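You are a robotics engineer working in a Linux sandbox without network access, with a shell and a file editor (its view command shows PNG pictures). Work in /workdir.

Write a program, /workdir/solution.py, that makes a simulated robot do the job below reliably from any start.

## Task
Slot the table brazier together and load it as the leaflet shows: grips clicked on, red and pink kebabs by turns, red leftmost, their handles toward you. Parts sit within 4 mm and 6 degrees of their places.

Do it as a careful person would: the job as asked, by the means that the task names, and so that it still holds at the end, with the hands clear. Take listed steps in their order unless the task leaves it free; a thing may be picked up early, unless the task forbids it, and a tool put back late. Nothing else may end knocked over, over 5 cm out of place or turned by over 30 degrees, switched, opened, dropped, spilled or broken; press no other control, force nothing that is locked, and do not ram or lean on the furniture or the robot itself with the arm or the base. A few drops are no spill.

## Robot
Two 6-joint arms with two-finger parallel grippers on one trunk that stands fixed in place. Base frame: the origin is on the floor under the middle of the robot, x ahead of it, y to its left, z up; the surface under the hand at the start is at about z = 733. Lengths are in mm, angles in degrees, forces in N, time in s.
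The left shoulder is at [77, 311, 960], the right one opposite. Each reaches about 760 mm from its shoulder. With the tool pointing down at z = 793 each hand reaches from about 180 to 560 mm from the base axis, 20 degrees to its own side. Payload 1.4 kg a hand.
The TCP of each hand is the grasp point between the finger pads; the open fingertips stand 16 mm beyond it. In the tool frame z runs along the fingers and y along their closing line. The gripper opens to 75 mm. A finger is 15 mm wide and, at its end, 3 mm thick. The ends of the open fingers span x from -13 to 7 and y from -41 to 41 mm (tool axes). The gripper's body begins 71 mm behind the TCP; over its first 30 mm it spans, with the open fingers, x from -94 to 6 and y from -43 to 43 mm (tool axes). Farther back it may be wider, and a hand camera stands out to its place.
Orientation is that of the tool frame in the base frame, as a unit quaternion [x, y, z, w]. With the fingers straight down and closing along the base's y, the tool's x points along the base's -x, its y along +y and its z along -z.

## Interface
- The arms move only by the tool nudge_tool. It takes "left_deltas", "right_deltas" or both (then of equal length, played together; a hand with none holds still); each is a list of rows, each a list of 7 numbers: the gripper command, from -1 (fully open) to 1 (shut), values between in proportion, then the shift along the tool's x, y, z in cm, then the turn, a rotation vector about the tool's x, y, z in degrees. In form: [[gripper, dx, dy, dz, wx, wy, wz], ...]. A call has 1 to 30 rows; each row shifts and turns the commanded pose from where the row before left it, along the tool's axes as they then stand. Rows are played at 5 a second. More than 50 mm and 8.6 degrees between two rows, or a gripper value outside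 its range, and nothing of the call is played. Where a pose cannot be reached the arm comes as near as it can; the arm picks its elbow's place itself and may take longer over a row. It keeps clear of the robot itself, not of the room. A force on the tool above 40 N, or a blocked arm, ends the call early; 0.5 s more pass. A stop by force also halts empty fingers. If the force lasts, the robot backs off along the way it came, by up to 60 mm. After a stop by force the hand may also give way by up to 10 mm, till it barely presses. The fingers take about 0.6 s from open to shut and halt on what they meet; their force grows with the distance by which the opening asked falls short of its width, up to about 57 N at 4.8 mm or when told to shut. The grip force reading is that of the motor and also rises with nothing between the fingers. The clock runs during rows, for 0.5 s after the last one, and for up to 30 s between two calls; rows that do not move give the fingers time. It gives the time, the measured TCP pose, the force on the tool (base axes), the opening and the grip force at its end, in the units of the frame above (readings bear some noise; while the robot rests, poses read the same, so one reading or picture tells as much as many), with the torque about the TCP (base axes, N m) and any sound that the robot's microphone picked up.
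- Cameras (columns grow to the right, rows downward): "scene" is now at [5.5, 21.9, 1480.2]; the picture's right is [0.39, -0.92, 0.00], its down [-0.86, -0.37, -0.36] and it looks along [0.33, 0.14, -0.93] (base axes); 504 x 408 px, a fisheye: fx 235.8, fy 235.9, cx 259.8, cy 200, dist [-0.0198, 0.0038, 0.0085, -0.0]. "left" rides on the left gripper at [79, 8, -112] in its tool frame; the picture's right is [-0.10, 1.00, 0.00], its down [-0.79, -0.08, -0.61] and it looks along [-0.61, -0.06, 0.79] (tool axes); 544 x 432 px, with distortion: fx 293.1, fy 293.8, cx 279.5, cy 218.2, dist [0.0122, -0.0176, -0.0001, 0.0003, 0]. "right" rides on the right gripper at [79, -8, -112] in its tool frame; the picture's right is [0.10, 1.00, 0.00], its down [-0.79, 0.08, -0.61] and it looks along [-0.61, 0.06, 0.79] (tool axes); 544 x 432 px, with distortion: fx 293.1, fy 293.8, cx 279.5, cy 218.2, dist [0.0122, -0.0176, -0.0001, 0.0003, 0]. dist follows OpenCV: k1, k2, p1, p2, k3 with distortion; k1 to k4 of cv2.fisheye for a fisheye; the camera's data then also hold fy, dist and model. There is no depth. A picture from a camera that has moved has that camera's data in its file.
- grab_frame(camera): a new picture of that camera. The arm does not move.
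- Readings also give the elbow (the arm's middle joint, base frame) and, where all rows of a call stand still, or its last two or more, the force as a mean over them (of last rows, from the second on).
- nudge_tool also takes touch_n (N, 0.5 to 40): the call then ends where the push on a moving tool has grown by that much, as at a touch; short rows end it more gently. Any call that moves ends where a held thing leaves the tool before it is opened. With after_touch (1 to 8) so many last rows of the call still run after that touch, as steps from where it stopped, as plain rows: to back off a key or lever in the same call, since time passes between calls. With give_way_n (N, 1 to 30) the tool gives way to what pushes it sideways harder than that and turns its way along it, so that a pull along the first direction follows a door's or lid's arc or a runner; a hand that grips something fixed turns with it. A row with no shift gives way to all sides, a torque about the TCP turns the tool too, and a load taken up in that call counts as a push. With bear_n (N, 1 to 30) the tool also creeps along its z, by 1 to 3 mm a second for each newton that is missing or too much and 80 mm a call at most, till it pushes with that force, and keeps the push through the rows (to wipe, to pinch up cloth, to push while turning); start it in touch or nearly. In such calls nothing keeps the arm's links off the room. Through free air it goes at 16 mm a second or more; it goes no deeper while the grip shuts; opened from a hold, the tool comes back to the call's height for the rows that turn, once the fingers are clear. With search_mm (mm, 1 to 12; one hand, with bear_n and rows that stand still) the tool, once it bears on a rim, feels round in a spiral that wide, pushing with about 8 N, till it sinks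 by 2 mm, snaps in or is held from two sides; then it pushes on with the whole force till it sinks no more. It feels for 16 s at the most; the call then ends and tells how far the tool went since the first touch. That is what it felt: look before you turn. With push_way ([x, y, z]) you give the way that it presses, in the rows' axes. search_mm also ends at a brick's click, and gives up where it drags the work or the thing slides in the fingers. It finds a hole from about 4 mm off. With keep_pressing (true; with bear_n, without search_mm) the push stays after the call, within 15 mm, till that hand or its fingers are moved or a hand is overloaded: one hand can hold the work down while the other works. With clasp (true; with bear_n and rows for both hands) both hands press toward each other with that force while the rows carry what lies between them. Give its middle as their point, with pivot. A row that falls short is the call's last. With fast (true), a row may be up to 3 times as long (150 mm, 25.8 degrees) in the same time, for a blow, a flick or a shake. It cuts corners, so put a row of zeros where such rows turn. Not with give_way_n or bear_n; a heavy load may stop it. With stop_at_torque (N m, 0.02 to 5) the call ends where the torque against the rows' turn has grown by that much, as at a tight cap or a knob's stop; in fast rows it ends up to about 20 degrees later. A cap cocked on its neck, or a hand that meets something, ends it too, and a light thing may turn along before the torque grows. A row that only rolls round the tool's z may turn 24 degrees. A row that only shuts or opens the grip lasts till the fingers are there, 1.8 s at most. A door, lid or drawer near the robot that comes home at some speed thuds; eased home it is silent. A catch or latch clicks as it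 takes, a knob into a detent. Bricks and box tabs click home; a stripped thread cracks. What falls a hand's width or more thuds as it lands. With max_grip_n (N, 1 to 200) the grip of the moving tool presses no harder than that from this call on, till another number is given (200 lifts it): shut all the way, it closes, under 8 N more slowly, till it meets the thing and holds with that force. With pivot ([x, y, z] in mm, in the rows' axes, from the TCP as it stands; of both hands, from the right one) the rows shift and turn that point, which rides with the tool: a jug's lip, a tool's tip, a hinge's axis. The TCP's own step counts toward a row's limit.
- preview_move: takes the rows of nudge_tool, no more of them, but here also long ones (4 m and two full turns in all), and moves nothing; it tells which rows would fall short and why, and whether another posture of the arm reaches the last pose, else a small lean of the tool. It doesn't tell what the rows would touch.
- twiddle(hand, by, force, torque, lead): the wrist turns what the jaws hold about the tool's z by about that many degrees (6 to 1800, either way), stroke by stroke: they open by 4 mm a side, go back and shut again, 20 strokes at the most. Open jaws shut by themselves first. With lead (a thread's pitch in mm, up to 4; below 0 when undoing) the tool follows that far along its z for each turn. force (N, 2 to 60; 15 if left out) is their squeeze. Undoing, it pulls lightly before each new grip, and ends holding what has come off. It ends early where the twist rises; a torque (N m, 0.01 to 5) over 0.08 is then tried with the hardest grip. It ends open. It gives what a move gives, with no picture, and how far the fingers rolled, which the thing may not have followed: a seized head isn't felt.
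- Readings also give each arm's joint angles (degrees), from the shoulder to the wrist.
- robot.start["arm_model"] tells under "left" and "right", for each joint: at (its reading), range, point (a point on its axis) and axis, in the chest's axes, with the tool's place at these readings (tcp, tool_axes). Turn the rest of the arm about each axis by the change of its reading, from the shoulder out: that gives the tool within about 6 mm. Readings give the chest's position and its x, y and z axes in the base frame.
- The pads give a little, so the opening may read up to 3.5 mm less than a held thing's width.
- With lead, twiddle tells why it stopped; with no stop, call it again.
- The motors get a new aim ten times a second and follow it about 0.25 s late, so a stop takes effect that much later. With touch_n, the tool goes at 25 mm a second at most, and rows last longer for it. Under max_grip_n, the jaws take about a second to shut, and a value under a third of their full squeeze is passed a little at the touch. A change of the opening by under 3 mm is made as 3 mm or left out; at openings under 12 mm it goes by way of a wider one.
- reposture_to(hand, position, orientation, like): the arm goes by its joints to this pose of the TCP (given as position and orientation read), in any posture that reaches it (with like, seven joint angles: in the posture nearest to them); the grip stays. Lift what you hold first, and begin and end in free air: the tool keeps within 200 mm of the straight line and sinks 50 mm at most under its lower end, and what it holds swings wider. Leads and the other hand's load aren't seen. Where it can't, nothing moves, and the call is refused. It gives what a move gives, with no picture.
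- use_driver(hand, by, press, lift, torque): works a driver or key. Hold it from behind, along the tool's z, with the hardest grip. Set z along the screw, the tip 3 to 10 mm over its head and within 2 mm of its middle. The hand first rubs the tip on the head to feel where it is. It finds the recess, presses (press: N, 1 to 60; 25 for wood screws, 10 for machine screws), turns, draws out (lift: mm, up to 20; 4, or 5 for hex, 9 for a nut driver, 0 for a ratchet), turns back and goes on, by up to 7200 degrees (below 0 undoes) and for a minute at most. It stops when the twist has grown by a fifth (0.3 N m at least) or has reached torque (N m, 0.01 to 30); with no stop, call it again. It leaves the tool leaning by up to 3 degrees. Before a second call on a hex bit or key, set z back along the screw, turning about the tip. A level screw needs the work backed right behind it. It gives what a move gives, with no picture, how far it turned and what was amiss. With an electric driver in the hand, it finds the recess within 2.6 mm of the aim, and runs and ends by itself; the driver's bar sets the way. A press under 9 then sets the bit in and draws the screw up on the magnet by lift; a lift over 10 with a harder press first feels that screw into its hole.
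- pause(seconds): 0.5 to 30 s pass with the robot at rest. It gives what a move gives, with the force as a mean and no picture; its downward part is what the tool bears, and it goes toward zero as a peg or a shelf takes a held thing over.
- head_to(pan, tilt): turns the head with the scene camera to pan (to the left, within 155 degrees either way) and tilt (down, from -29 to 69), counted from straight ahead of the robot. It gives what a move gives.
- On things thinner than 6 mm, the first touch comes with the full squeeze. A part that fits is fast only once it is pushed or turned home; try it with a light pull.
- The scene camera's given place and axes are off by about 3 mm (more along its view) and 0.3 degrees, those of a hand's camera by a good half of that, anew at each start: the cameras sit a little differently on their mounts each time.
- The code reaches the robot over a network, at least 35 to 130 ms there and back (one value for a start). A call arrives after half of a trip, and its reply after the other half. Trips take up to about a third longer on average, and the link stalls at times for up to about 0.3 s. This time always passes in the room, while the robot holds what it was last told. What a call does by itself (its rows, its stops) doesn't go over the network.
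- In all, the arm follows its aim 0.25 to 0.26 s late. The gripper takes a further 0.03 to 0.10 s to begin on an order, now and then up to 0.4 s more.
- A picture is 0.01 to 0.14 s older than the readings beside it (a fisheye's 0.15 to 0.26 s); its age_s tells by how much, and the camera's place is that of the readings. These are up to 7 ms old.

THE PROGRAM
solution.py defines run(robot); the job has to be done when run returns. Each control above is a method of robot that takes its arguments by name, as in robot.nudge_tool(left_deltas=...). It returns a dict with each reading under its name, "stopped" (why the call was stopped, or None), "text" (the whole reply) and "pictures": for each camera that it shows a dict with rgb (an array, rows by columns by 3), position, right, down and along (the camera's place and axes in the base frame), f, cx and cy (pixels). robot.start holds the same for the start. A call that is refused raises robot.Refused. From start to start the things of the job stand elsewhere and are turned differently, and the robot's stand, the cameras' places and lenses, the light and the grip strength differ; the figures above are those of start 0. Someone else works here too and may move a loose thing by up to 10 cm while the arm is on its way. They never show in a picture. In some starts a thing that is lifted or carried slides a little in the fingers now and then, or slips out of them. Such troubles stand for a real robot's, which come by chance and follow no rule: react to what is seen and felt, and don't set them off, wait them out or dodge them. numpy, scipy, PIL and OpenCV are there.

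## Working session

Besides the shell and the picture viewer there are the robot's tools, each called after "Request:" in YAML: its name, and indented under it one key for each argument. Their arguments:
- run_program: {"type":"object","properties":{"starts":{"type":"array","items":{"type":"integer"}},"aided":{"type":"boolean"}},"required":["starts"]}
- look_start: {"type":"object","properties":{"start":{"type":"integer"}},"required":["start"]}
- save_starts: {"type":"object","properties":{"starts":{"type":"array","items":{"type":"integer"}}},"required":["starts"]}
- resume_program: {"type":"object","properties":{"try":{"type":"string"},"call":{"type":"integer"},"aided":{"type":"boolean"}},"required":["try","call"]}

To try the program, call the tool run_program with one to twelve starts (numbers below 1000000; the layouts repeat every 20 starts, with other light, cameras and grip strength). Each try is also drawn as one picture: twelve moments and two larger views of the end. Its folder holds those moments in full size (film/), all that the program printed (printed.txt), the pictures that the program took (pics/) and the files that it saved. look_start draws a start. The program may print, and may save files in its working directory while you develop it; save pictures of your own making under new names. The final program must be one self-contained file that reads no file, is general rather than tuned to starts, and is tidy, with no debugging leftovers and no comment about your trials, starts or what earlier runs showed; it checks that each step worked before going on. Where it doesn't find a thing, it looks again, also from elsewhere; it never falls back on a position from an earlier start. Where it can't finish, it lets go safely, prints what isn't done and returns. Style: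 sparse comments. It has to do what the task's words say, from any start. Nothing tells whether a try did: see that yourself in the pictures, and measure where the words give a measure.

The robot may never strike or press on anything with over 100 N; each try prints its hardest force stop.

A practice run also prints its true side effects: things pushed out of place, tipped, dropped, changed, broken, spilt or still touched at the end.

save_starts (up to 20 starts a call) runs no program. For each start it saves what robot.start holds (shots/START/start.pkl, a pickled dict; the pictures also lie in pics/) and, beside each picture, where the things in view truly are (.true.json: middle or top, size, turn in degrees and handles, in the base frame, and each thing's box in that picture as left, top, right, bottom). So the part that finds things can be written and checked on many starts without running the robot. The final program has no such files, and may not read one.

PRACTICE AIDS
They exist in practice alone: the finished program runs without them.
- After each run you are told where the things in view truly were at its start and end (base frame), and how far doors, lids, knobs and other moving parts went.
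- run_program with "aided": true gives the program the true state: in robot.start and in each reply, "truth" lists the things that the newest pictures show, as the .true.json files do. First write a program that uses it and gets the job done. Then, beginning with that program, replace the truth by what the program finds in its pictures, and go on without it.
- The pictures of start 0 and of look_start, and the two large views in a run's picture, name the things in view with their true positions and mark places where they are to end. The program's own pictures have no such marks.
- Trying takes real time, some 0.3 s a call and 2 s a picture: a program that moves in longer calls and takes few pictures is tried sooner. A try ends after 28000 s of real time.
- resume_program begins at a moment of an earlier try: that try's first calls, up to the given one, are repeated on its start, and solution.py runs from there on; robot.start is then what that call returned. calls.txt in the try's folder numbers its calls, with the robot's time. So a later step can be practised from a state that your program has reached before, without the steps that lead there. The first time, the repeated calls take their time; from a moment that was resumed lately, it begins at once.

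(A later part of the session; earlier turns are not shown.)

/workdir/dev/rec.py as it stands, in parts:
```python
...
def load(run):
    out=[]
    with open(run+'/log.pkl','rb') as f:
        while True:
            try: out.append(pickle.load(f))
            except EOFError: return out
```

```bash
cd /workdir/dev; cat lg.py | head -20; python3 lg.py 042_start58 | cut -c1-190 | head -70
```

```text
import sys,re,glob
"lg.py RUN [from_call [to_call]] [-p]: compact dev.log"
a=[x for x in sys.argv[1:] if x[0]!='-']; P='-p' in sys.argv; S='-s' in sys.argv
lo=int(a[1]) if len(a)>1 else 0; hi=int(a[2]) if len(a)>2 else 1e9; n=0; tb=None
for l in open(glob.glob(f'/workdir/runs/{a[0]}*/dev.log')[0]):
    m=re.match(r'(?:CHECKPOINT |  \[)(\d+)',l)
    if m: n=int(m[1])
    if not lo<=n<=hi: continue
    l=l.rstrip()
    if 'Traceback' in l: tb=[]; continue
    if tb is not None:
        m=re.match(r'  File .*line (\d+), in (\S+)',l)
        if m: tb.append(m[2]+':'+m[1])
        elif l[:1] not in(' ',''): print('  !!',l,' '.join(tb[3:])); tb=None
        continue
    if not l: continue
    if l.startswith('CHECK'):
        w=l.split(); keep=[x for x in w[1:] if ':' not in x or float(x.split(':')[1].split('/')[0])>10 or float(x.split('/')[1])>4 or (x.count('/')==2 and 8<float(x.split('/')[2])<150)]
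        print('CK',' '.join(keep))
    elif l.startswith('  ['):
CK 0 clock 0 t=0
  end plates {'end_plate1': (0.6459503613055358), 'end_plate2': (0.5560607107874163)}
CK 40 clock 92 t=85
  slide [467.4 34.7] -91.15400530008675 [20. 20. 21. 20. 21. 21. 21. 22. 21. 21. 22. 22. 14.] [2.3]
  at grasp [0.2 1.4 -0.1]
  closed 5.7 [0.2 -1.4 -0.1 0.2 0.3 0.1]
  in hand 5.7 [-0.8 -0.1 0.5 0.1 0.2 0. ]
CK 49 clock 109 t=98
  put grate left ('grate', 0) [inf inf]
  relay [384.2 475. 733. -0. -0. -102.1] [3.6 3.6 3.6 3.6 3.6 3.6 3.6 3.6] 3.4700898490787377
CK 57 clock 120 t=112
  slide [475.4 18.9] -76.13085385627558 [20. 29. 29. 29. 25. 24. 23. 21. 20. 19. 17. 15.] [2.]
  at grasp [-0. -0.6 1. ]
  closed 35.1 [1.4 0.5 -0.1 0.1 0.2 -0.2]
  in hand 35.1 [0.9 0.1 0.1 0.1 0.4 -0.1]
CK 69 clock 140 t=127
  put briquette1 right ('briquette', 0) [inf inf]
  relay [337.7 -70.2 748.6 0. 0.1 107.9] [40.2 40.2 40.2] 40.187117846597246
CK 77 clock 155 t=141
  slide [475.4 19.1] -76.14616702966792 [20. 28. 29. 28. 28. 28. 27. 26. 26. 25. 17. 15.] [2.]
  at grasp [-0.6 -0.5 0. ]
  closed 35.4 [0.4 1. -0.6 -0.2 -0.1 0. ]
  in hand 35.1 [0. -0.1 -0.5 -0.3 -0.3 0.1]
CK 86 clock 174 t=155
  put briquette2 left ('briquette', 0) [inf inf]
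  !! f_motion.Setback: no spot to leave briquette2 for another grasp carry_on:290 relay:271
CK 89 clock 181 t=163
  put briquette2 left ('briquette', 0) [inf inf]
  !! f_motion.Setback: no spot to leave briquette2 for another grasp carry_on:290 relay:271
CK 91 clock 184 t=167
  put briquette2 left ('briquette', 0) [inf inf]
  !! f_motion.Setback: no spot to leave briquette2 for another grasp carry_on:290 relay:271
CK 93 clock 186 t=171
  put briquette2 left ('briquette', 0) [inf inf]
  !! f_motion.Setback: no spot to leave briquette2 for another grasp carry_on:290 relay:271
CK 95 clock 189 t=175
  put briquette2 left ('briquette', 0) [inf inf]
  !! f_motion.Setback: no spot to leave briquette2 for another grasp carry_on:290 relay:271
CK 97 clock 192 t=179
  put briquette2 left ('briquette', 0) [inf inf]
  !! f_motion.Setback: no spot to leave briquette2 for another grasp carry_on:290 relay:271
CK 99 clock 194 t=183
  put briquette2 left ('briquette', 0) [inf inf]
  !! f_motion.Setback: no spot to leave briquette2 for another grasp carry_on:290 relay:271
CK 101 clock 197 t=187
  put briquette2 left ('briquette', 0) [inf inf]
  !! f_motion.Setback: no spot to leave briquette2 for another grasp carry_on:290 relay:271
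CK 110 end t=205
```

```bash
cd /workdir/dev; grep -vE "^\s+(File|raise|self\.|return|if |\^|~|Traceback|fills)" ../runs/042_start40/dev.log | cut -c1-170 | awk '/CHECKPOINT/{c++} c>=12' | head -120
```

```text
CHECKPOINT 170 S2 clock 327 B:8/0 G:6/1 S1:8/0 S2:8/0 r1:10/0 r2:10/0 r3:11/0 p1:11/0 p2:12/0 p3:11/0 Q1:9/0 Q2:7/0 g1:11/1/1 g2:10/0/180 E1:9/0/0 E2:7/0/0 t=333
    choose ('left', 'grate') flat [   0.    -2.2   26.7 -118.7  118.7   16.7] 0.9
  [174] L Q2:14/99/1.0 B:8/97/0.9 E2:16/84/0.9 G*:182/93/1.0
    at grasp [-0.6 -0.9 -1.3]
    closed 5.9 [-0.5  0.4 -0.8 -0.  -0.2 -0. ]
  [181] L Q2:11/95/2.1 B:8/96/0.6 E2:16/78/1.3 G*:238/95/0.6
    in hand 5.9 [-0.6  0.1 -0.6 -0.  -0.5 -0. ]
CHECKPOINT 181 S2 clock 345 B:8/0 G:6/1 S1:8/0 S2:8/0 r1:10/0 r2:10/0 r3:11/0 p1:11/0 p2:12/0 p3:12/0 Q1:9/0 Q2:7/0 g1:11/1/1 g2:10/0/180 E1:9/0/0 E2:7/0/0 t=347
    put grate left ('grate', 0) [inf 0.5]
  [183] L E2:17/93/2.4 E1:17/89/1.7 S1:30/88/1.7 G*:237/91/1.1 B*:0/0/0.0
    blind [-0.7 -0.7 77.7  0.2 -0.1  0. ]
  [187] L S1:55/95/1.2 E1:18/55/0.4 S2:33/86/1.1 G*:237/89/0.5 B*:0/0/0.0
  [188] R Q1:12/100/1.5 E2:15/85/1.2 E1:17/89/0.9 G*:101/77/1.1 B*:3/82/0.4
    mouth [-0.7 -1.  77.4  0.1 -0.   0.1] [0.3 0.2 0.2 0.1 0.1 0.1]
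    dip (0, 0) [ 0.1 -0.3 59.   0.2  0.1 -0.1] [-0.7 -0.3 -1. ]
    down [ 0.2 -0.6 -1.6 -0.   0.   0. ] [-0.6 -0.3  1.4]
  [199] R S1:36/92/1.1 Q1:12/100/0.9 S2:28/94/0.9 G*:66/86/0.6
    placed [ 0.1  0.  -0.  -0.   0.  -0.2]
CHECKPOINT 199 G clock 375 B:8/0 G:8/0 S1:8/0 S2:8/0 r1:10/0 r2:10/0 r3:11/0 p1:11/0 p2:12/0 p3:12/0 Q1:9/0 Q2:7/0 g1:11/1/1 g2:10/1/179 E1:9/0/0 E2:7/0/0 t=380
    choose ('left', 'briquette1') edge [  2.3   0.   12.8 179.3   0.  -15.7] 2.2
  [203] L B:14/100/1.4 T:9/81/0.6 g2:10/91/0.7 Q1*:29/99/1.8
    at grasp [-0.7  0.8 -0.8]
    closed 35.3 [-0.1 -0.3 -1.1 -0.2 -0.2  0.1]
  [208] L r2:17/93/1.8 T:12/87/0.3 B:14/95/1.3 Q1*:29/97/1.3
    in hand 35.3 [-1.6 -0.1 -1.4 -0.3 -0.3 -0.1]
CHECKPOINT 208 G clock 394 B:8/0 G:8/0 S1:8/0 S2:8/0 r1:10/0 r2:10/0 r3:11/0 p1:11/0 p2:12/0 p3:12/0 Q1:9/0 Q2:7/0 g1:11/1/1 g2:10/0/180 E1:9/0/0 E2:7/0/0 t=393
    put briquette1 left ('briquette', 0) [2.  3.2]
f_motion.Setback: the move was stopped

CHECKPOINT 214 G clock 408 B:8/0 G:7/0 S1:8/0 S2:8/0 r1:10/0 r2:10/0 r3:11/0 p1:11/0 p2:12/0 p3:12/0 Q2:7/0 g1:11/1/1 g2:10/0/180 E1:9/0/0 E2:7/0/0 t=404
    choose ('left', 'briquette2') edge [-22.   0.  13.   0. 180.   0.] 2.8
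  [217] L g1:9/95/0.2 Q2*:27/4/0.1
f_motion.Lost: lost sight of briquette2

CHECKPOINT 220 G clock 421 B:8/0 G:7/0 S1:8/0 S2:7/0 r1:10/0 r2:10/0 r3:11/0 p1:11/0 p2:12/0 p3:11/0 g1:10/0/0 g2:10/0/180 E1:8/0/0 E2:6/0/0 Q1:6/0 t=413
    choose ('left', 'briquette1') edge [-22.   0.  13.   0. 180.   0.] 2.8
  [223] L Q1*:28/99/0.4
    at grasp [-0.8  0.5 -0.3]
    closed 35.3 [-0.6 -0.2 -0.6  0.1 -0.2 -0.2]
f_motion.Setback: briquette1 did not come along

CHECKPOINT 232 G clock 443 B:8/0 G:7/0 S1:8/0 S2:7/0 r1:10/0 r2:9/0 r3:11/0 p1:11/0 p2:12/0 p3:11/0 g1:10/0/0 g2:10/0/180 E1:8/0/0 E2:6/0/0 Q1:5/0 t=429
    choose ('left', 'briquette1') edge [ 19.7   0.   12.8   0.  170.    0. ] 3.1
  [235] L Q1*:31/99/0.6
    at grasp [ 0.  -0.7 -0.3]
    closed 35.0 [ 0.3  0.3 -0.7 -0.1  0.  -0.1]
  [241] L B:10/86/0.6 Q1*:33/98/0.8
    in hand 35.0 [-0.2 -0.  -0.6  0.  -0.1  0.3]
CHECKPOINT 241 G clock 458 B:8/0 G:7/0 S1:8/0 S2:7/0 r1:10/0 r2:9/0 r3:11/0 p1:11/0 p2:12/0 p3:11/0 g1:10/0/0 g2:10/0/180 E1:8/0/0 E2:6/0/0 Q1:7/0 t=440
    put briquette1 left ('briquette', 0) [inf  2.]
  [243] L G:63/92/1.4 S2:48/96/3.5 S1:45/96/2.1 Q1*:32/95/0.3 B*:3/42/0.2
    blind [ 0.2  0.6 15.4  0.  -0.4 -0.2]
  [246] L G:67/93/1.6 S2:56/93/2.1 S1:53/78/1.6 Q1*:19/99/0.4 B*:0/0/0.0
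  [247] R S1:43/81/2.1 S2:27/63/2.3 E2:12/92/0.4 Q1*:13/80/0.6 B*:6/77/0.4
    mouth [-0.   0.2 16.5  0.1 -0.5 -0.3] [0.3 0.2 0.3 0.4 0.3 0.2]
    down [-0.4  0.3 -0.8  0.6  0.1  0.1] [0.2 0.4 2.3]
  [256] R S1:43/85/1.1 S2:33/68/0.6 E2:13/98/0.6 Q1*:8/94/0.6
    placed [-0.7  0.4  0.2  0.5  0.   0.1]
CHECKPOINT 256 Q1 clock 481 B:8/0 G:7/0 S1:8/0 S2:7/0 r1:10/0 r2:9/0 r3:11/0 p1:11/0 p2:12/0 p3:11/0 g1:10/0/0 g2:10/0/180 E1:8/0/0 E2:6/0/0 Q1:7/0 t=464
  [268] L E1:15/75/0.8 S1:35/84/0.1 p3:13/82/0.4 p1:13/80/0.2
  [270] L G:48/69/0.8 B:13/95/0.7 E2:24/87/1.1 S1:25/87/0.5
  [272] L E1:20/78/2.3 p1:18/79/0.5 r1:18/86/0.7 p3:17/94/0.4
  [275] R r2:19/81/1.1 B:14/100/1.0 G:37/63/0.2 E1:28/85/0.8
  [277] R T:19/90/1.4 p2:21/88/1.3 r3:19/84/1.1 p3:19/88/0.5
  [279] R T:20/91/2.2 p2:26/94/1.0 r3:23/83/1.1 p3:22/94/0.5
f_motion.Setback: no briquette found

CHECKPOINT 282 Q1 clock 541 B:6/0 G:5/0 S1:7/0 S2:6/0 r1:9/0 r2:8/0 r3:9/0 p1:9/0 p2:10/0 p3:10/0 g1:9/0/0 g2:8/0/180 E1:7/0/0 E2:5/0/0 Q1:6/0 t=510
  [292] L S1:37/87/1.1 E1:15/78/0.2 r1:13/79/0.0 B:11/99/0.4
  [294] L B:13/94/0.9 G:37/69/0.9 E1:15/71/0.8 E2:27/78/1.7
  [296] L E1:21/89/1.8 G:47/75/1.1 S1:39/92/1.8 p3:14/86/0.6
  [298] L G:102/82/0.7 E1:28/82/1.2 r1:17/76/0.6 p1:17/77/0.6
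  [301] R T:12/82/1.3 r2:12/85/0.3 S1:29/92/1.1 g1:10/96/0.5
  [303] R T:19/85/1.3 r1:22/84/1.2 p1:22/96/1.2 r2:21/80/0.3
f_motion.Setback: no briquette found

CHECKPOINT 306 Q1 clock 581 B:6/0 G:5/0 S1:6/0 S2:5/0 r1:8/0 r2:7/0 r3:8/0 p1:8/0 p2:9/0 p3:9/0 g1:8/0/0 g2:7/0/180 E1:6/0/0 E2:4/0/0 Q1:5/0 t=546
  [316] L B:9/84/2.0
  [318] L S2:34/84/1.6 E2:23/67/0.7 G:22/40/0.2 B:9/80/0.2
  [320] L p1:20/95/2.6 r1:20/84/0.7 r2:19/82/0.6 p3:17/90/0.6
  [323] R G:62/71/0.3 E2:18/94/1.1 E1:31/79/0.9 B:13/88/0.2
  [325] R T:18/88/0.8 r2:16/89/0.8 r1:15/85/0.6 p1:15/91/0.2
  [327] R p3:24/89/0.5 p1:22/92/0.3 T:16/92/0.7 r3:22/82/0.5
f_motion.Setback: no briquette found

CHECKPOINT 330 Q1 clock 626 B:5/0 G:4/0 S1:5/0 S2:5/0 r1:7/0 r2:6/0 r3:8/0 p1:7/0 p2:9/0 p3:8/0 g1:7/0/0 g2:6/0/180 E1:5/0/0 E2:3/0/0 Q1:4/0 t=584
  [340] L E1:16/88/0.7 S1:35/92/0.6 p3:12/80/0.5 p1:11/93/0.3
  [342] L G:39/70/1.4 B:11/96/0.9 E1:12/83/0.6 S1:25/98/0.7
  [344] L G:53/84/1.4 S1:43/89/1.0 S2:40/50/0.9 g2:10/93/0.7
  [346] L G:96/82/1.0 S2:43/84/1.5 S1:42/95/0.4 E1:18/90/0.3
  [349] R T:19/89/1.6 p2:21/94/0.8 r3:20/85/0.6 p3:19/90/0.2
  [351] R p2:26/100/1.6 T:20/90/0.6 r3:24/87/0.6 p3:22/93/0.3
f_motion.Setback: no briquette found

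CHECKPOINT 354 Q1 clock 669 B:5/0 G:4/0 S1:5/0 S2:4/0 r1:7/0 r2:6/0 r3:7/0 p1:7/0 p2:8/0 p3:7/0 g1:7/0/0 g2:6/0/180 E1:5/0/0 E2:3/0/0 Q1:4/0 t=621
  [364] L S1:33/62/1.8 E1:13/44/1.2 r3:13/33/0.7 p3:12/27/0.3
    choose ('left', 'briquette2') edge [ -6.5   0.   11.3   0.  150.    0. ] 3.6
  [367] L g2:10/99/1.4 Q2*:28/7/0.7
f_motion.Lost: lost sight of briquette2

CHECKPOINT 370 Q1 clock 695 B:4/0 G:3/0 S1:4/0 S2:4/0 r1:6/0 r2:6/0 r3:7/0 p1:6/0 p2:8/0 p3:7/0 g1:6/0/0 g2:6/0/180 E1:5/0/0 E2:3/0/0 Q1:3/0 t=643
  [380] L S1:38/82/1.0 B:12/92/0.7 S2:32/65/1.3
  [382] L G:37/82/0.3 E2:28/91/1.8 S2:33/65/0.8 B:8/91/0.1
  [384] L S1:49/89/0.7 E1:17/86/0.8 G:34/85/0.3 S2:30/72/0.3
  [387] R r2:19/84/0.4 r1:19/80/0.5 E1:28/78/1.5 B:14/95/0.5
  [389] R T:15/86/1.4 p2:16/94/2.0 r3:15/80/0.8 p3:13/84/0.4
  [391] R p2:24/95/1.7 T:15/99/0.5 r3:21/92/0.9 p3:19/85/0.5
f_motion.Setback: no briquette found

CHECKPOINT 394 Q1 clock 741 B:4/0 G:3/0 S1:4/0 S2:4/0 r1:6/0 r2:5/0 r3:7/0 p1:6/0 p2:7/0 p3:7/0 g1:6/0/0 g2:5/0/180 E1:4/0/0 E2:3/0/0 Q1:3/0 t=682
  [404] L E2:27/88/1.9 B:10/94/0.2
  [406] L E1:21/71/0.7 G:49/75/0.2 B:15/97/1.0 E2:27/93/1.0
  [409] R G:58/68/1.0 S1:32/91/0.5 B:12/99/0.5 E2:16/91/0.3
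  [411] R r1:18/87/1.6 r2:18/91/0.2 G:48/85/2.2 p1:16/90/0.5
  [413] R T:14/93/0.8 p2:18/88/2.0 r3:17/82/0.7 p3:15/87/0.5
  [415] R T:18/92/1.2 r3:23/92/1.0 p3:21/93/0.4 p1:20/96/0.2
f_motion.Setback: no briquette found

CHECKPOINT 418 Q1 clock 789 B:4/0 G:3/0 S1:4/0 S2:3/0 r1:6/0 r2:5/0 r3:6/0 p1:6/0 p2:7/0 p3:7/0 g1:6/0/0 g2:5/0/180 E1:4/0/0 E2:2/0/0 Q1:3/0 t=722
  [428] L 
```

```bash
cd /workdir; grep -c "" runs/0[234]*/calls.txt | awk -F: '$2>150' | tr '\n' ' '; echo; grep -l "slipped" runs/*/printed.txt; cat dev/rec.py dev/calls.py; cd dev; python3 calls.py 042_start40 206 211 -t;  python3 calls.py 042_start40 226 229 -t
```

```text
runs/020_start19/calls.txt:192 runs/021_start19/calls.txt:205 runs/022_start19/calls.txt:253 runs/023_start19/calls.txt:323 runs/028_start27/calls.txt:408 runs/029_start27/calls.txt:702 runs/030_start27/calls.txt:503 runs/031_start27/calls.txt:415 runs/035_start22/calls.txt:520 runs/035_start36/calls.txt:571 runs/036_start22/calls.txt:343 runs/037_start22/calls.txt:391 runs/038_start22/calls.txt:420 runs/039_start22/calls.txt:460 runs/040_start29/calls.txt:680 runs/040_start37/calls.txt:372 runs/040_start38/calls.txt:231 runs/041_start46/calls.txt:527 runs/042_start23/calls.txt:540 runs/042_start40/calls.txt:440 
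runs/035_start36/printed.txt
runs/042_start40/printed.txt
import pickle,copy,os,time
class Recorder:
    "wraps the robot; logs calls and replies"
    def __init__(s,robot):
        s.r=robot; s.start=robot.start; s.Refused=robot.Refused; s.n=0; s.npic=0; s.f=open('log.pkl','ab'); s.truth=robot.start.get('truth')
        s.dump('start',{},robot.start)
    def dump(s,name,kw,r):
        r=dict(r); r['pictures']={c:{k:v for k,v in p.items() if k!='rgb'} for c,p in (r.get('pictures') or {}).items()}
        pickle.dump((s.n,name,kw,r),s.f); s.f.flush()
    def __getattr__(s,name):
        f=getattr(s.r,name)
        def g(**kw):
            s.n+=1; r=f(**kw); s.dump(name,kw,r)
            if r.get('truth') is not None: s.truth=r['truth']
            return r
        return g
def load(run):
    out=[]
    with open(run+'/log.pkl','rb') as f:
        while True:
            try: out.append(pickle.load(f))
            except EOFError: return out
import sys,glob,numpy as np
from rec import load
np.set_printoptions(precision=1,suppress=True,linewidth=170)
"calls.py RUN from to [-t]"
a=[x for x in sys.argv[1:] if x[0]!='-']
for n,name,kw,r in load(glob.glob(f'/workdir/runs/{a[0]}*')[0]):
    if int(a[1])<=n<=int(a[2]):
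        if name=='grab_frame': print(n,'pic',kw['camera']); continue
        hs=[h for h in('left','right') if h+'_deltas' in kw]
        if not hs: print(n,name,kw); continue
        h=hs[0]; d=np.array(kw[h+'_deltas'])
        print(n,h[0],len(d),f"g{d[-1,0]:.2f}",np.array(r[h+'_position']),'F',np.array(r[h+'_wrist_force']),'w',r[h+'_grip_width'],r.get('heard') or '',(r['stopped'] or '')[:150], r['text'][:260] if '-t' in sys.argv else '')
206 l 1 g1.00 [308.2 -76.3 765.3] F [ 3.8 -5.3  1.2] w 35.3   clock: 392.5
left_position: [308.2, -76.3, 765.3]
left_orientation: [0.568, 0.813, -0.098, 0.082]
left_wrist_force: [3.8, -5.3, 1.2]
left_mean force: [-0.93, 1.4, 0.97]
left_torque: [0.13, 0.09, 0.03]
left_grip_width: 35.3
left_gripper_force: 16.5
left_joint a
207 l 7 g1.00 [308.7 -77.  805.2] F [-0.4  0.7 -3.6] w 35.3   clock: 394.5
left_position: [308.7, -77.0, 805.2]
left_orientation: [0.569, 0.812, -0.1, 0.084]
left_wrist_force: [-0.4, 0.7, -3.6]
left_torque: [-0.03, -0.05, -0.04]
left_grip_width: 35.3
left_gripper_force: 16.5
left_joint angles: [55.2, 44.8, 0.0, 81.8, 40.
208 pic left
209 l 16 g1.00 [463.9 101.8 899.4] F [ 6.7 -3.8  0.3] w 3.8  stopped in row 13 (left hand): the held thing left the tool; the commanded pose is now the measured one clock: 399.4
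left_position: [463.9, 101.8, 899.4]
left_orientation: [0.662, 0.737, -0.089, 0.103]
left_wrist_force: [6.7, -3.8, 0.3]
left_torque: [0.02, 0.05, -0.01]
left_grip_width: 3.8
left_gripper_force: 0.1
left_joint angles: [25.9, 38.7, 0.0, 69.9, 62.7, 
210 l 3 g1.00 [464.4 100.6 900.3] F [-0.6  0.7 -1.2] w 0.0   clock: 400.7
left_position: [464.4, 100.6, 900.3]
left_orientation: [0.662, 0.736, -0.09, 0.106]
left_wrist_force: [-0.6, 0.7, -1.2]
left_torque: [0.06, 0.0, -0.02]
left_grip_width: 0.0
left_gripper_force: 1.3
left_joint angles: [25.9, 38.8, 0.0, 69.6, 62.6, 7
211 l 1 g0.57 [465.7  99.5 901.6] F [-4.5  1.9 -0.5] w 16.1   clock: 401.7
left_position: [465.7, 99.5, 901.6]
left_orientation: [0.663, 0.735, -0.089, 0.11]
left_wrist_force: [-4.5, 1.9, -0.5]
left_mean force: [-0.55, 0.28, -0.42]
left_torque: [0.03, 0.05, -0.02]
left_grip_width: 16.1
left_gripper_force: 0.0
left_joint 
226 l 1 g1.00 [303.9 330.3 759.6] F [ 0.1  0.9 -0.3] w 35.3   clock: 432.5
left_position: [303.9, 330.3, 759.6]
left_orientation: [0.41, 0.912, -0.013, 0.03]
left_wrist_force: [0.1, 0.9, -0.3]
left_mean force: [-0.68, -0.01, 1.08]
left_torque: [-0.01, 0.04, 0.04]
left_grip_width: 35.3
left_gripper_force: 17.2
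left_joint 
227 l 7 g1.00 [304.6 331.9 800.8] F [-0.1 -0.1  0.1] w 20.3  stopped in row 7 (left hand): the held thing left the tool; the commanded pose is now the measured one clock: 435.1
left_position: [304.6, 331.9, 800.8]
left_orientation: [0.411, 0.911, -0.009, 0.033]
left_wrist_force: [-0.1, -0.1, 0.1]
left_torque: [0.01, 0.02, 0.01]
left_grip_width: 20.3
left_gripper_force: 0.1
left_joint angles: [-1.3, 12.8, 0.0, 134.5, 29.7
228 l 3 g1.00 [303.7 331.7 800.3] F [-1.1  0.2 -1.1] w 0.0   clock: 436.3
left_position: [303.7, 331.7, 800.3]
left_orientation: [0.41, 0.911, -0.012, 0.034]
left_wrist_force: [-1.1, 0.2, -1.1]
left_torque: [-0.05, 0.01, -0.01]
left_grip_width: 0.0
left_gripper_force: 6.7
left_joint angles: [-1.5, 12.8, 0.0, 134.7, 29.6
229 l 1 g0.57 [303.8 331.5 800.3] F [ 0.8 -0.2 -0.2] w 16.1   clock: 437.6
left_position: [303.8, 331.5, 800.3]
left_orientation: [0.41, 0.911, -0.012, 0.034]
left_wrist_force: [0.8, -0.2, -0.2]
left_mean force: [-0.12, -0.4, -0.04]
left_torque: [0.01, 0.0, -0.03]
left_grip_width: 16.1
left_gripper_force: 0.1
left_joint 
```

```bash
cd /workdir; cat runs/035_start36/printed.txt | head; cd dev; cat > t39.py <<'EOF'
import glob,numpy as np,re
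from rec import load
for d in sorted(glob.glob('/workdir/runs/0[234]*')):
    try: L=load(d)
    except Exception: continue
    out=[]
    for n,name,kw,r in L:
        if r.get('stopped') and 'left the tool' in r['stopped']: out.append((n,'LEFT',r['clock']))
        h=r.get('heard') or ''
        if h and 'snap' not in h: out.append((n,str(h)[:50]))
    if out: print(d[-12:],len(L),out)
EOF
python3 t39.py; cd ..; for r in runs/02[0-3]* runs/028* runs/035* runs/040* runs/042*; do echo $r $(grep -h -E "blind" $r/dev.log | sed 's/blind//; s/[][]//g' | awk '{m=0; if ($1*$1>9||$2*$2>9||$4*$4>9||$5*$5>9||$6*$6>9) printf "(%s %s %s %s %s) ",$1,$2,$4,$5,$6}') "|" $(grep -h -E "mouth" $r/dev.log | sed 's/mouth//; s/[][]//g' | awk '{m=0; if ($1*$1>16||$2*$2>16||$4*$4>9||$5*$5>9||$6*$6>9) printf "(%s %s %s %s %s) ",$1,$2,$4,$5,$6}'); done
```

```text
setback: the move was stopped
pink_kebab1 has slipped out of the fingers
pink_kebab2 does not sit right
pink_kebab2 does not sit right
the brazier is assembled and loaded
/031_start27 148 [(415, 'LEFT', 690.3)]
/032_start27 59 [(53, 'thud'), (62, 'thud')]
/035_start36 572 [(489, 'LEFT', 857.2)]
/042_start40 441 [(209, 'LEFT', 399.4), (227, 'LEFT', 435.1)]
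runs/020_start19 |
runs/021_start19 |
runs/022_start19 |
runs/023_start19 | (-3.3 0.5 -0.2 4.9 0.4)
runs/028_start27 |
runs/035_start22 |
runs/035_start36 | (0.7 -6. -3.4 -2.2 -0.5) (2.7 1. -0.7 -7.2 0.8) (3.3 -0.9 -0.3 -8. 0.5)
runs/040_start20 |
runs/040_start29 |
runs/040_start37 |
runs/040_start38 |
runs/042_start23 |
runs/042_start40 | (4.3 -0.5 -0.2 0.4 -0.7)
runs/042_start58 |
```

```bash
cd /workdir/dev; python3 lg.py 042_start23 | cut -c1-150 | grep -vE "at grasp|blind|^CK" | awk '/choose/{printf "\n"} {printf "%s", $0}' | cut -c1-520 | sed 's/  */ /g' | sed -n '2,4p;12,20p'
```

```text
 choose ('left', 'end_plate2') flat [4. 0. 102.9 173.9 0. -46.6] 2.2 closed 2.9 [-0.2 -0.1 0.3 -0.3 -0.2 0.2] in hand 2.9 [-1.7 -0. 1.5 -0.1 -0.3 0.2] put end_plate2 left ('end_plate', 0) [0.8 inf] mouth [-0.9 -0.2 26.7 0. 0.3 -0.2] [0.6 0.3 0.4 0.2 0.3 0.2] dip (0, 0) [-0.2 0.5 10.7 -0.1 -0.1 -0.1] [0.6 -0.7 0.9] down [0.1 0.1 -2.3 -0.3 -0.1 -0.1] [0.3 -0.6 0.8] placed [-0.2 0.1 -0.9 -0.7 0.1 0.1]
 choose ('left', 'end_plate1') skew [0.3 4.4 -0.8 28.7 -19.6 5.1] 14.2 closed 5.7 [-3.5 -17.3 0.1 3.6 -0.8 -1.5] in hand 2.6 [-1.8 0.2 2.4 0.4 -0.7 -0.1] put end_plate1 left ('end_plate', 1) [inf inf] taking [0.9 0.5 3.1] closed 2.9 [0.7 -0.2 -1.1 0. -0.2 0.3] put end_plate1 right ('end_plate', 1) [0.9 inf] mouth [-0.8 -0.4 31.3 -0. -0. 0.2] [0.4 0.3 0.3 0.2 0.2 0.2] dip (0, 0) [0.4 1.1 10.2 0.1 0. 0.1] [-0.2 -1. 0.2] down [-1.5 0.9 2.1 0. 0.4 0.1] [1.1 -0.7 5. ] placed [-0.7 0. -0.7 0. -0. 0. ]
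 choose ('left', 'side_plate1') flat [0.9 0. 60.9 179.4 0. -14.1] 0.8 closed 2.9 [0.3 0.1 0.3 -0.2 0.1 -0.2] in hand 2.9 [0.6 0.1 0.1 -0.3 0.1 0.1] put side_plate1 left ('side_plate', 0) [0.5 inf] mouth [-2.3 -1.8 73.8 -0.3 -0.3 -0.2] [0.8 0.3 0.3 0.2 0.1 0.1] dip (0, 0) [0.1 -0.2 53.6 0.1 -0.3 -0. ] [0.3 -0.2 -1.4] down [-1.5 -0.3 -1.2 -0. 0. -0.2] [0.5 -1.5 1.9] placed [-0.3 -0.3 0. -0.2 0.1 -0.3]
 choose ('right', 'red_kebab1') flat [-116.2 0. 6.8 0. 148. 0. ] 3.7 closed 14.7 [1.3 -0. -2.2 0.1 0.2 -0.2] in hand 14.7 [1.7 0.1 -2. -0. 0.3 0. ] put red_kebab1 right ('red_kebab', 0) [1.7] mouth [1.2 -0.6 16. -0. 0. 0. ] [0.4 0.6 0.4 0.5 0.2 0.2] down [1.9 0.2 0.4 0.1 -0.5 -0.2] [1.8 0.9 2.6] placed [1.6 -0.6 0.1 -2. -0.2 0. ]
 choose ('right', 'red_kebab3') flat [-114.2 0. 7.7 0. 164. 0. ] 2.5 closed 14.7 [1.8 -0.2 -0.9 -0.3 0.2 0.1] in hand 14.7 [1.6 0.1 -0.8 -0. 0.4 0.1] put red_kebab3 right ('red_kebab', 1) [0.6] mouth [0.1 -0.3 16.1 -0.2 -0.1 -0.1] [0.3 0.5 0.7 0.4 0.4 0.2] down [2.1 -0.2 -0.7 0.1 -0.4 -0.2] [2.1 0.6 1.5] placed [1.5 -0.1 0.1 -0.8 -0.2 -0.2]
 choose ('left', 'red_kebab1') flat [-126.1 0. 7.9 0. 172. 0. ] 1.0 closed 15.0 [-0.6 -0.2 -1.6 0.2 0.3 -0.2] in hand 14.7 [-1.2 -0.1 -1.8 0. 0.3 0.1] put red_kebab1 left ('red_kebab', 0) [0.3] mouth [-0.4 -0.6 16.8 0. -0.1 -0. ] [0.3 0.5 0.7 0.4 0.3 0.2] down [1.9 -0.5 -1.2 -0.1 -0.2 0.1] [1.9 -0.2 1.4] placed [0.6 -0.1 0.3 0.1 -0.2 0.4]
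 choose ('right', 'red_kebab2') flat [-113.1 0. 7.9 0. 172. 0. ] 2.1 closed 14.7 [1.9 -0.6 -0.1 -0.1 0.3 -0. ] in hand 14.7 [2.1 0.1 0.2 -0. 0.5 0.1] put red_kebab2 right ('red_kebab', 2) [0.4] mouth [-0.6 -0.1 17.7 0.2 -0.7 -0.1] [0.5 0.5 0.8 0.4 0.5 0.2] down [1.3 -0.3 -0.7 0.3 -0.3 -0.3] [1.3 0.4 1.6] placed [0.6 -0.6 0.3 0.3 -0.1 -0. ]
 choose ('right', 'pink_kebab3') edge [-26.4 0. 7.7 0. 140. 0. ] 5.8 closed 23.1 [2.8 -0. 0.3 -0.1 0.5 -0.1] in hand 23.1 [2.3 0.1 0.7 0.3 -0.6 0.2] put pink_kebab3 right ('pink_kebab', 0) [3.3] mouth [-0.6 -1.2 12.8 -0.1 0.4 -0.1] [0.4 0.4 0.7 0.9 0.4 0.2] down [1.2 0.6 -0.7 0.1 -0.4 -0. ] [1. 0.7 2.2] placed [1.7 -0.1 0.5 -0. -0. 0.1]
 choose ('right', 'pink_kebab2') edge [-24.1 0. 9.1 0. 156. 0. ] 4.8 closed 24.0 [1.1 -0.3 -0. 0.1 0.3 0. ] in hand 24.0 [1.3 0.1 0.3 -0.2 0. 0.3] put pink_kebab2 right ('pink_kebab', 1) [3.] mouth [-0.3 -0.3 15.2 -0.1 0.5 -0. ] [0.3 0.3 0.5 1. 0.3 0.2] down [2. 0.8 0.6 0.1 -0.2 0. ] [1.9 1.2 3.5] placed [2.1 0.4 0.1 -0.2 -0.1 -0.1]
 choose ('right', 'pink_kebab1') edge [-22.8 0. 9.6 0. 164. 0. ] 25.7 closed 24.0 [0.9 0. 0.3 0.2 0.3 -0.2] in hand 24.0 [1.1 0. 0.5 -0.4 -0.4 0.2] put pink_kebab1 right ('pink_kebab', 2) [inf] relay [251.6 102.5 744.4 0.1 0.2 94.2] [40.2 40.2 40.2 40.2 40.2 40.2 40.2 40.2] 40.1521709997993
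 choose ('right', 'pink_kebab1') edge [-48.4 0. 6.7 0. 132. 0. ] 6.6 closed 23.1 [-0.1 -0.2 0.6 0.1 0.1 -0.1] in hand 23.1 [-0.9 0.1 0.7 0.5 0.6 0.1] put pink_kebab1 right ('pink_kebab', 2) [3.7] mouth [-0.3 -0.6 18.1 -0. -0.4 0. ] [0.5 0.5 0.3 0.8 0.2 0.2] down [1.7 0.3 0.2 0.4 -0.8 -0.2] [1.5 0.7 2.5] placed [-0.2 0.4 -0.1 -1. 0. -0.3] check red_kebab1 18 0.84 [0.6 -0.6 0.4 -1.5 -0.1 0.3] check red_kebab2 19 0.87 [0.7 -0.3 -0.2 -2.3 -0.4 -0.4] check red_kebab3 23 0.9 [1.6 -0.3 0.1 1. -0.2 -0.5] check p
```

```bash
cd /workdir/dev; cat > t40.py <<'EOF'
import glob,numpy as np,re,os
num=lambda l:np.array([float(x) for x in re.findall(r'-?\d+\.?\d*(?:e-?\d+)?',l[l.index('['):])][:6])
for d in sorted(glob.glob('/workdir/runs/0[234]*')):
    if not os.path.exists(d+'/dev.log'): continue
    out=[]; name=''; b=None; puts=0
    for l in open(d+'/dev.log'):
        w=l.split()
        if not w: continue
        if w[0]=='put': name=w[1]; puts+=1
        if w[0]=='choose': name=w[2].strip("')")
        if w[0]=='blind': b=num(l)
        if w[0]=='closed': c=num(l)
        if w[0]=='in' and w[1]=='hand':
            v=num(l)
            if (np.abs(v[:3]).max()>3.2 or np.abs(v[3:]).max()>3): out.append(f'H:{name}{v.round().astype(int).tolist()}')
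        if w[0]=='mouth' and b is not None:
            v=num(l)-b
            if np.abs(v[:3]).max()>2.8 or np.abs(v[3:]).max()>2.5: out.append(f'M:{name}{v.round().astype(int).tolist()}')
        m=re.findall(r'(\w+)\*:(\d+)/(\d+)/([\d.]+)',l)
        for a,s,q,st in m:
            if float(st)>3.6 and int(s)>8: out.append(f'{w[0]}{a}:{q}/{st}')
    if puts>3: print(d[-11:],puts,' '.join(out).replace(', ',' '))
EOF
python3 t40.py; python3 lg.py 031_start27 400 420 | cut -c1-150;  python3 lg.py 035_start36 470 572 | cut -c1-150
```

```text
020_start19 5 
028_start27 11 
031_start27 7 H:red_kebab3[-2 0 -2 0 12 0]
035_start22 18 
035_start36 20 M:end_plate2[3 1 0 0 0 0] M:side_plate1[2 -5 -10 -3 -2 0] H:pink_kebab2[-4 0 7 -1 -3 1] H:pink_kebab1[-4 0 1 0 0 0] M:pink_kebab2[3 1 0 -1 -7 1] M:pink_kebab2[4 0 2 0 -8 0]
040_start29 19 M:end_plate2[-3 0 -1 0 1 0] [257]S2:97/4.6 [282]S2:100/4.6 M:grip2[-1 0 -4 2 1 -2]
040_start37 7 H:end_plate1[-2 1 8 0 -1 0] H:end_plate2[-2 0 2 -1 -3 0]
042_start23 21 M:side_plate2[-3 1 1 0 0 0]
042_start40 8 M:end_plate2[3 0 0 0 0 0]
042_start58 10 
  placed [-0.6 0.3 0.7 0.8 -0. -0.1]
CK 403 g2 clock 670 t=584
  choose ('left', 'red_kebab3') flat [-115. 0. 10.6 0. 164. 0. ] 2.6
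  at grasp [-0.2 1. -2.5]
  closed 15.1 [0.5 0.4 -1.3 -0.2 -0. 0. ]
  in hand 15.1 [-2.5 0.2 -1.5 0. 11.6 -0.2]
CK 414 g2 clock 685 t=595
  put red_kebab3 left ('red_kebab', 0) [1.7]
  !! f_motion.Setback: the move was stopped carry_on:261 put:190 go:261 travel:253
  !! TypeError: can't multiply sequence by non-int of type 'numpy.bool' back_off:352
CK 415 end t=603
  placed [0.1 -1.1 0.2 3.8 0.2 0.2]
CK 475 p3 clock 835 t=800
  choose ('right', 'pink_kebab1') edge [-48.4 0. 6.7 0. 132. 0. ] 7.3
  at grasp [-1.9 0.9 -1.5]
  closed 23.3 [-1. -1.5 -0.1 0.3 0.1 0.1]
  in hand 23.3 [-3.6 0.1 0.9 0.2 -0.3 0.2]
CK 488 p3 clock 855 t=813
  put pink_kebab1 right ('pink_kebab', 2) [3.9]
  !! f_motion.Setback: the move was stopped carry_on:261 put:190 go:261 travel:253
CK 494 p3 clock 864 t=820
  choose ('right', 'pink_kebab1') edge [-48.4 0. 6.7 0. 132. 0. ] 7.8
  at grasp [0.4 0. -0.2]
  closed 24.1 [0.1 0.4 -0.7 0.1 -0. -0.1]
  in hand 24.1 [-1.5 0.1 1.5 0.3 -0.2 0.2]
CK 503 p3 clock 876 t=829
  put pink_kebab1 right ('pink_kebab', 2) [3.5]
  blind [0.3 0.2 15.5 -0.1 0.1 -0. ]
  mouth [-0.6 0.2 16.8 0.6 0.1 0.2] [0.4 0.4 0.6 0.8 0.5 0.2]
  down -3 [1.9 -0.9 -0.3 0.2 -0.8 -0.2] [1.9 -0.5 2.3]
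  placed [0.2 -0.4 -0.1 0.7 0.1 0.3]
CK 515 p1 clock 894 t=852
  check red_kebab1 20 0.96 [-2. 0.1 -0.3 -3.9 0. 0.1]
  check red_kebab2 17 0.88 [1.2 0.1 -0.2 -1.3 -0.1 0.3]
  check red_kebab3 18 0.98 [-0.6 -0.4 -0. -2.3 -0.2 0. ]
  check pink_kebab2 18 0.97 [-1. 0.3 -0.6 1.1 -2.3 0.1]
  check pink_kebab3 17 0.99 [-0.2 -0.7 0.2 3.2 -0.2 0.2]
  check grip1 12 0.86 [-0. -0.5 -0.4 -1.7 0.2 0.2]
  check grip2 12 0.86 [-0.1 -0.3 -0.3 -0.8 0.2 -0.3]
  check pink_kebab1 18 0.95 [0.1 -0.3 0.1 0.8 -0.1 0.3]
  check red_kebab1 7 0.95 [-2. -0. -0.1 -3.9 -0. 0. ]
  check red_kebab2 21 0.8 [0.7 0.3 -0.2 -1.4 -0. 0.3]
  check red_kebab3 13 0.73 [-0.9 -0.4 0. -2.2 -0.1 0. ]
  check pink_kebab2 10 0.9 [-3.3 0.3 -0.8 1.6 -0.9 0.3]
  check pink_kebab3 19 0.87 [-0.1 -0.6 0.4 2.6 -0. 0.2]
  check grip1 8 0.68 [0.1 -0.5 -0.4 -1.6 0.2 0.2]
  check grip2 10 0.82 [-0.1 -0.3 -0.8 -0.8 0.2 -0.3]
  check pink_kebab1 21 0.7 [-0.2 -0.2 0. 1.4 -0.1 0.2]
CK 520 p1 clock 905 t=861
  choose ('left', 'pink_kebab2') edge [-21.4 0. 9.9 0. 172. 0. ] 4.2
  at grasp [0.9 1.2 0.2]
  closed 22.9 [0.6 -0.7 -0.6 -0.1 0.1 0.1]
  in hand 22.3 [0.3 0.1 -0.3 0.9 -0.2 0.3]
CK 530 p1 clock 918 t=872
  put pink_kebab2 left ('pink_kebab', 0) [2.1]
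  blind [-0.2 -0.2 16.6 -0.1 0. -0.2]
  mouth [2.7 1. 16.8 -0.7 -7.2 0.8] [0.7 0.6 3.7 1.8 3.6 0.4]
  down -3 [0.4 0.6 -2. 0.3 0.2 0.1] [0.4 0.6 1. ]
  placed [-5.8 0.3 0. -1.2 0.5 0.8]
CK 542 p2 clock 934 t=891
  choose ('left', 'pink_kebab2') edge [-22.8 0. 9.6 0. 164. 0. ] 4.2
  at grasp [0.7 -0.3 -0.1]
  closed 23.5 [-0.4 -0. -0.9 0.3 0.1 0.1]
  in hand 23.5 [-0.4 -0. -0.6 -0.5 -0.3 -0.1]
CK 552 p1 clock 950 t=903
  put pink_kebab2 left ('pink_kebab', 0) [2.1]
  blind [-0.6 -0.6 14.8 -0. 0.1 -0. ]
  mouth [3.3 -0.9 17.3 -0.3 -8. 0.5] [0.8 0.6 3.4 1.6 2.5 0.4]
  down -3 [0.3 0.1 -1.7 0.1 0. -0. ] [0.3 0.2 1.3]
  placed [-1.7 -0. 0. 0.6 -0. 0.3]
CK 565 p2 clock 969 t=925
  check red_kebab1 19 0.91 [-2.2 -0.5 -0.1 -4.1 0.1 -0.5]
  check red_kebab2 15 0.94 [0.6 0.2 -0.2 -1.7 0.1 0.2]
  check red_kebab3 18 0.86 [-0.7 -0.1 -0.1 -2.6 0.1 -0.1]
  check pink_kebab2 19 0.95 [-2. 0.2 -0.1 0.8 -0.1 -0.5]
  check pink_kebab3 16 0.93 [-0.3 -1.1 0.1 3.9 -0.3 0.1]
  check grip1 12 0.88 [0.2 -0.4 -0.5 -0.4 0.1 -0.2]
  check grip2 11 0.81 [-0.3 -0.4 -0.6 -0.9 0.3 -0.5]
  check pink_kebab1 15 0.91 [-0.7 -0.6 0.1 1.3 -0. 0. ]
  check red_kebab1 23 0.96 [-2.4 -0.2 0.1 -4.6 0.1 -0.3]
  check red_kebab2 15 0.93 [0.3 0.4 0.4 -0.1 0.2 0.8]
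  check red_kebab3 18 0.83 [-0.8 -0.1 0.1 -2.6 -0. -0.1]
  check pink_kebab2 20 0.97 [-2.8 0.2 0.3 -0.2 -0. -0.5]
  check pink_kebab3 17 0.89 [-0.4 -1.1 0.2 4.2 -0.2 0. ]
  check grip1 16 0.73 [0. -0.4 -0.4 -0.4 0.1 -0.1]
  check grip2 7 0.87 [-0.2 -0.4 -0.6 -0.9 0.3 -0.5]
  check pink_kebab1 12 0.93 [-0.6 -0.6 0.2 1.3 -0.1 0. ]
CK 571 end t=937
```

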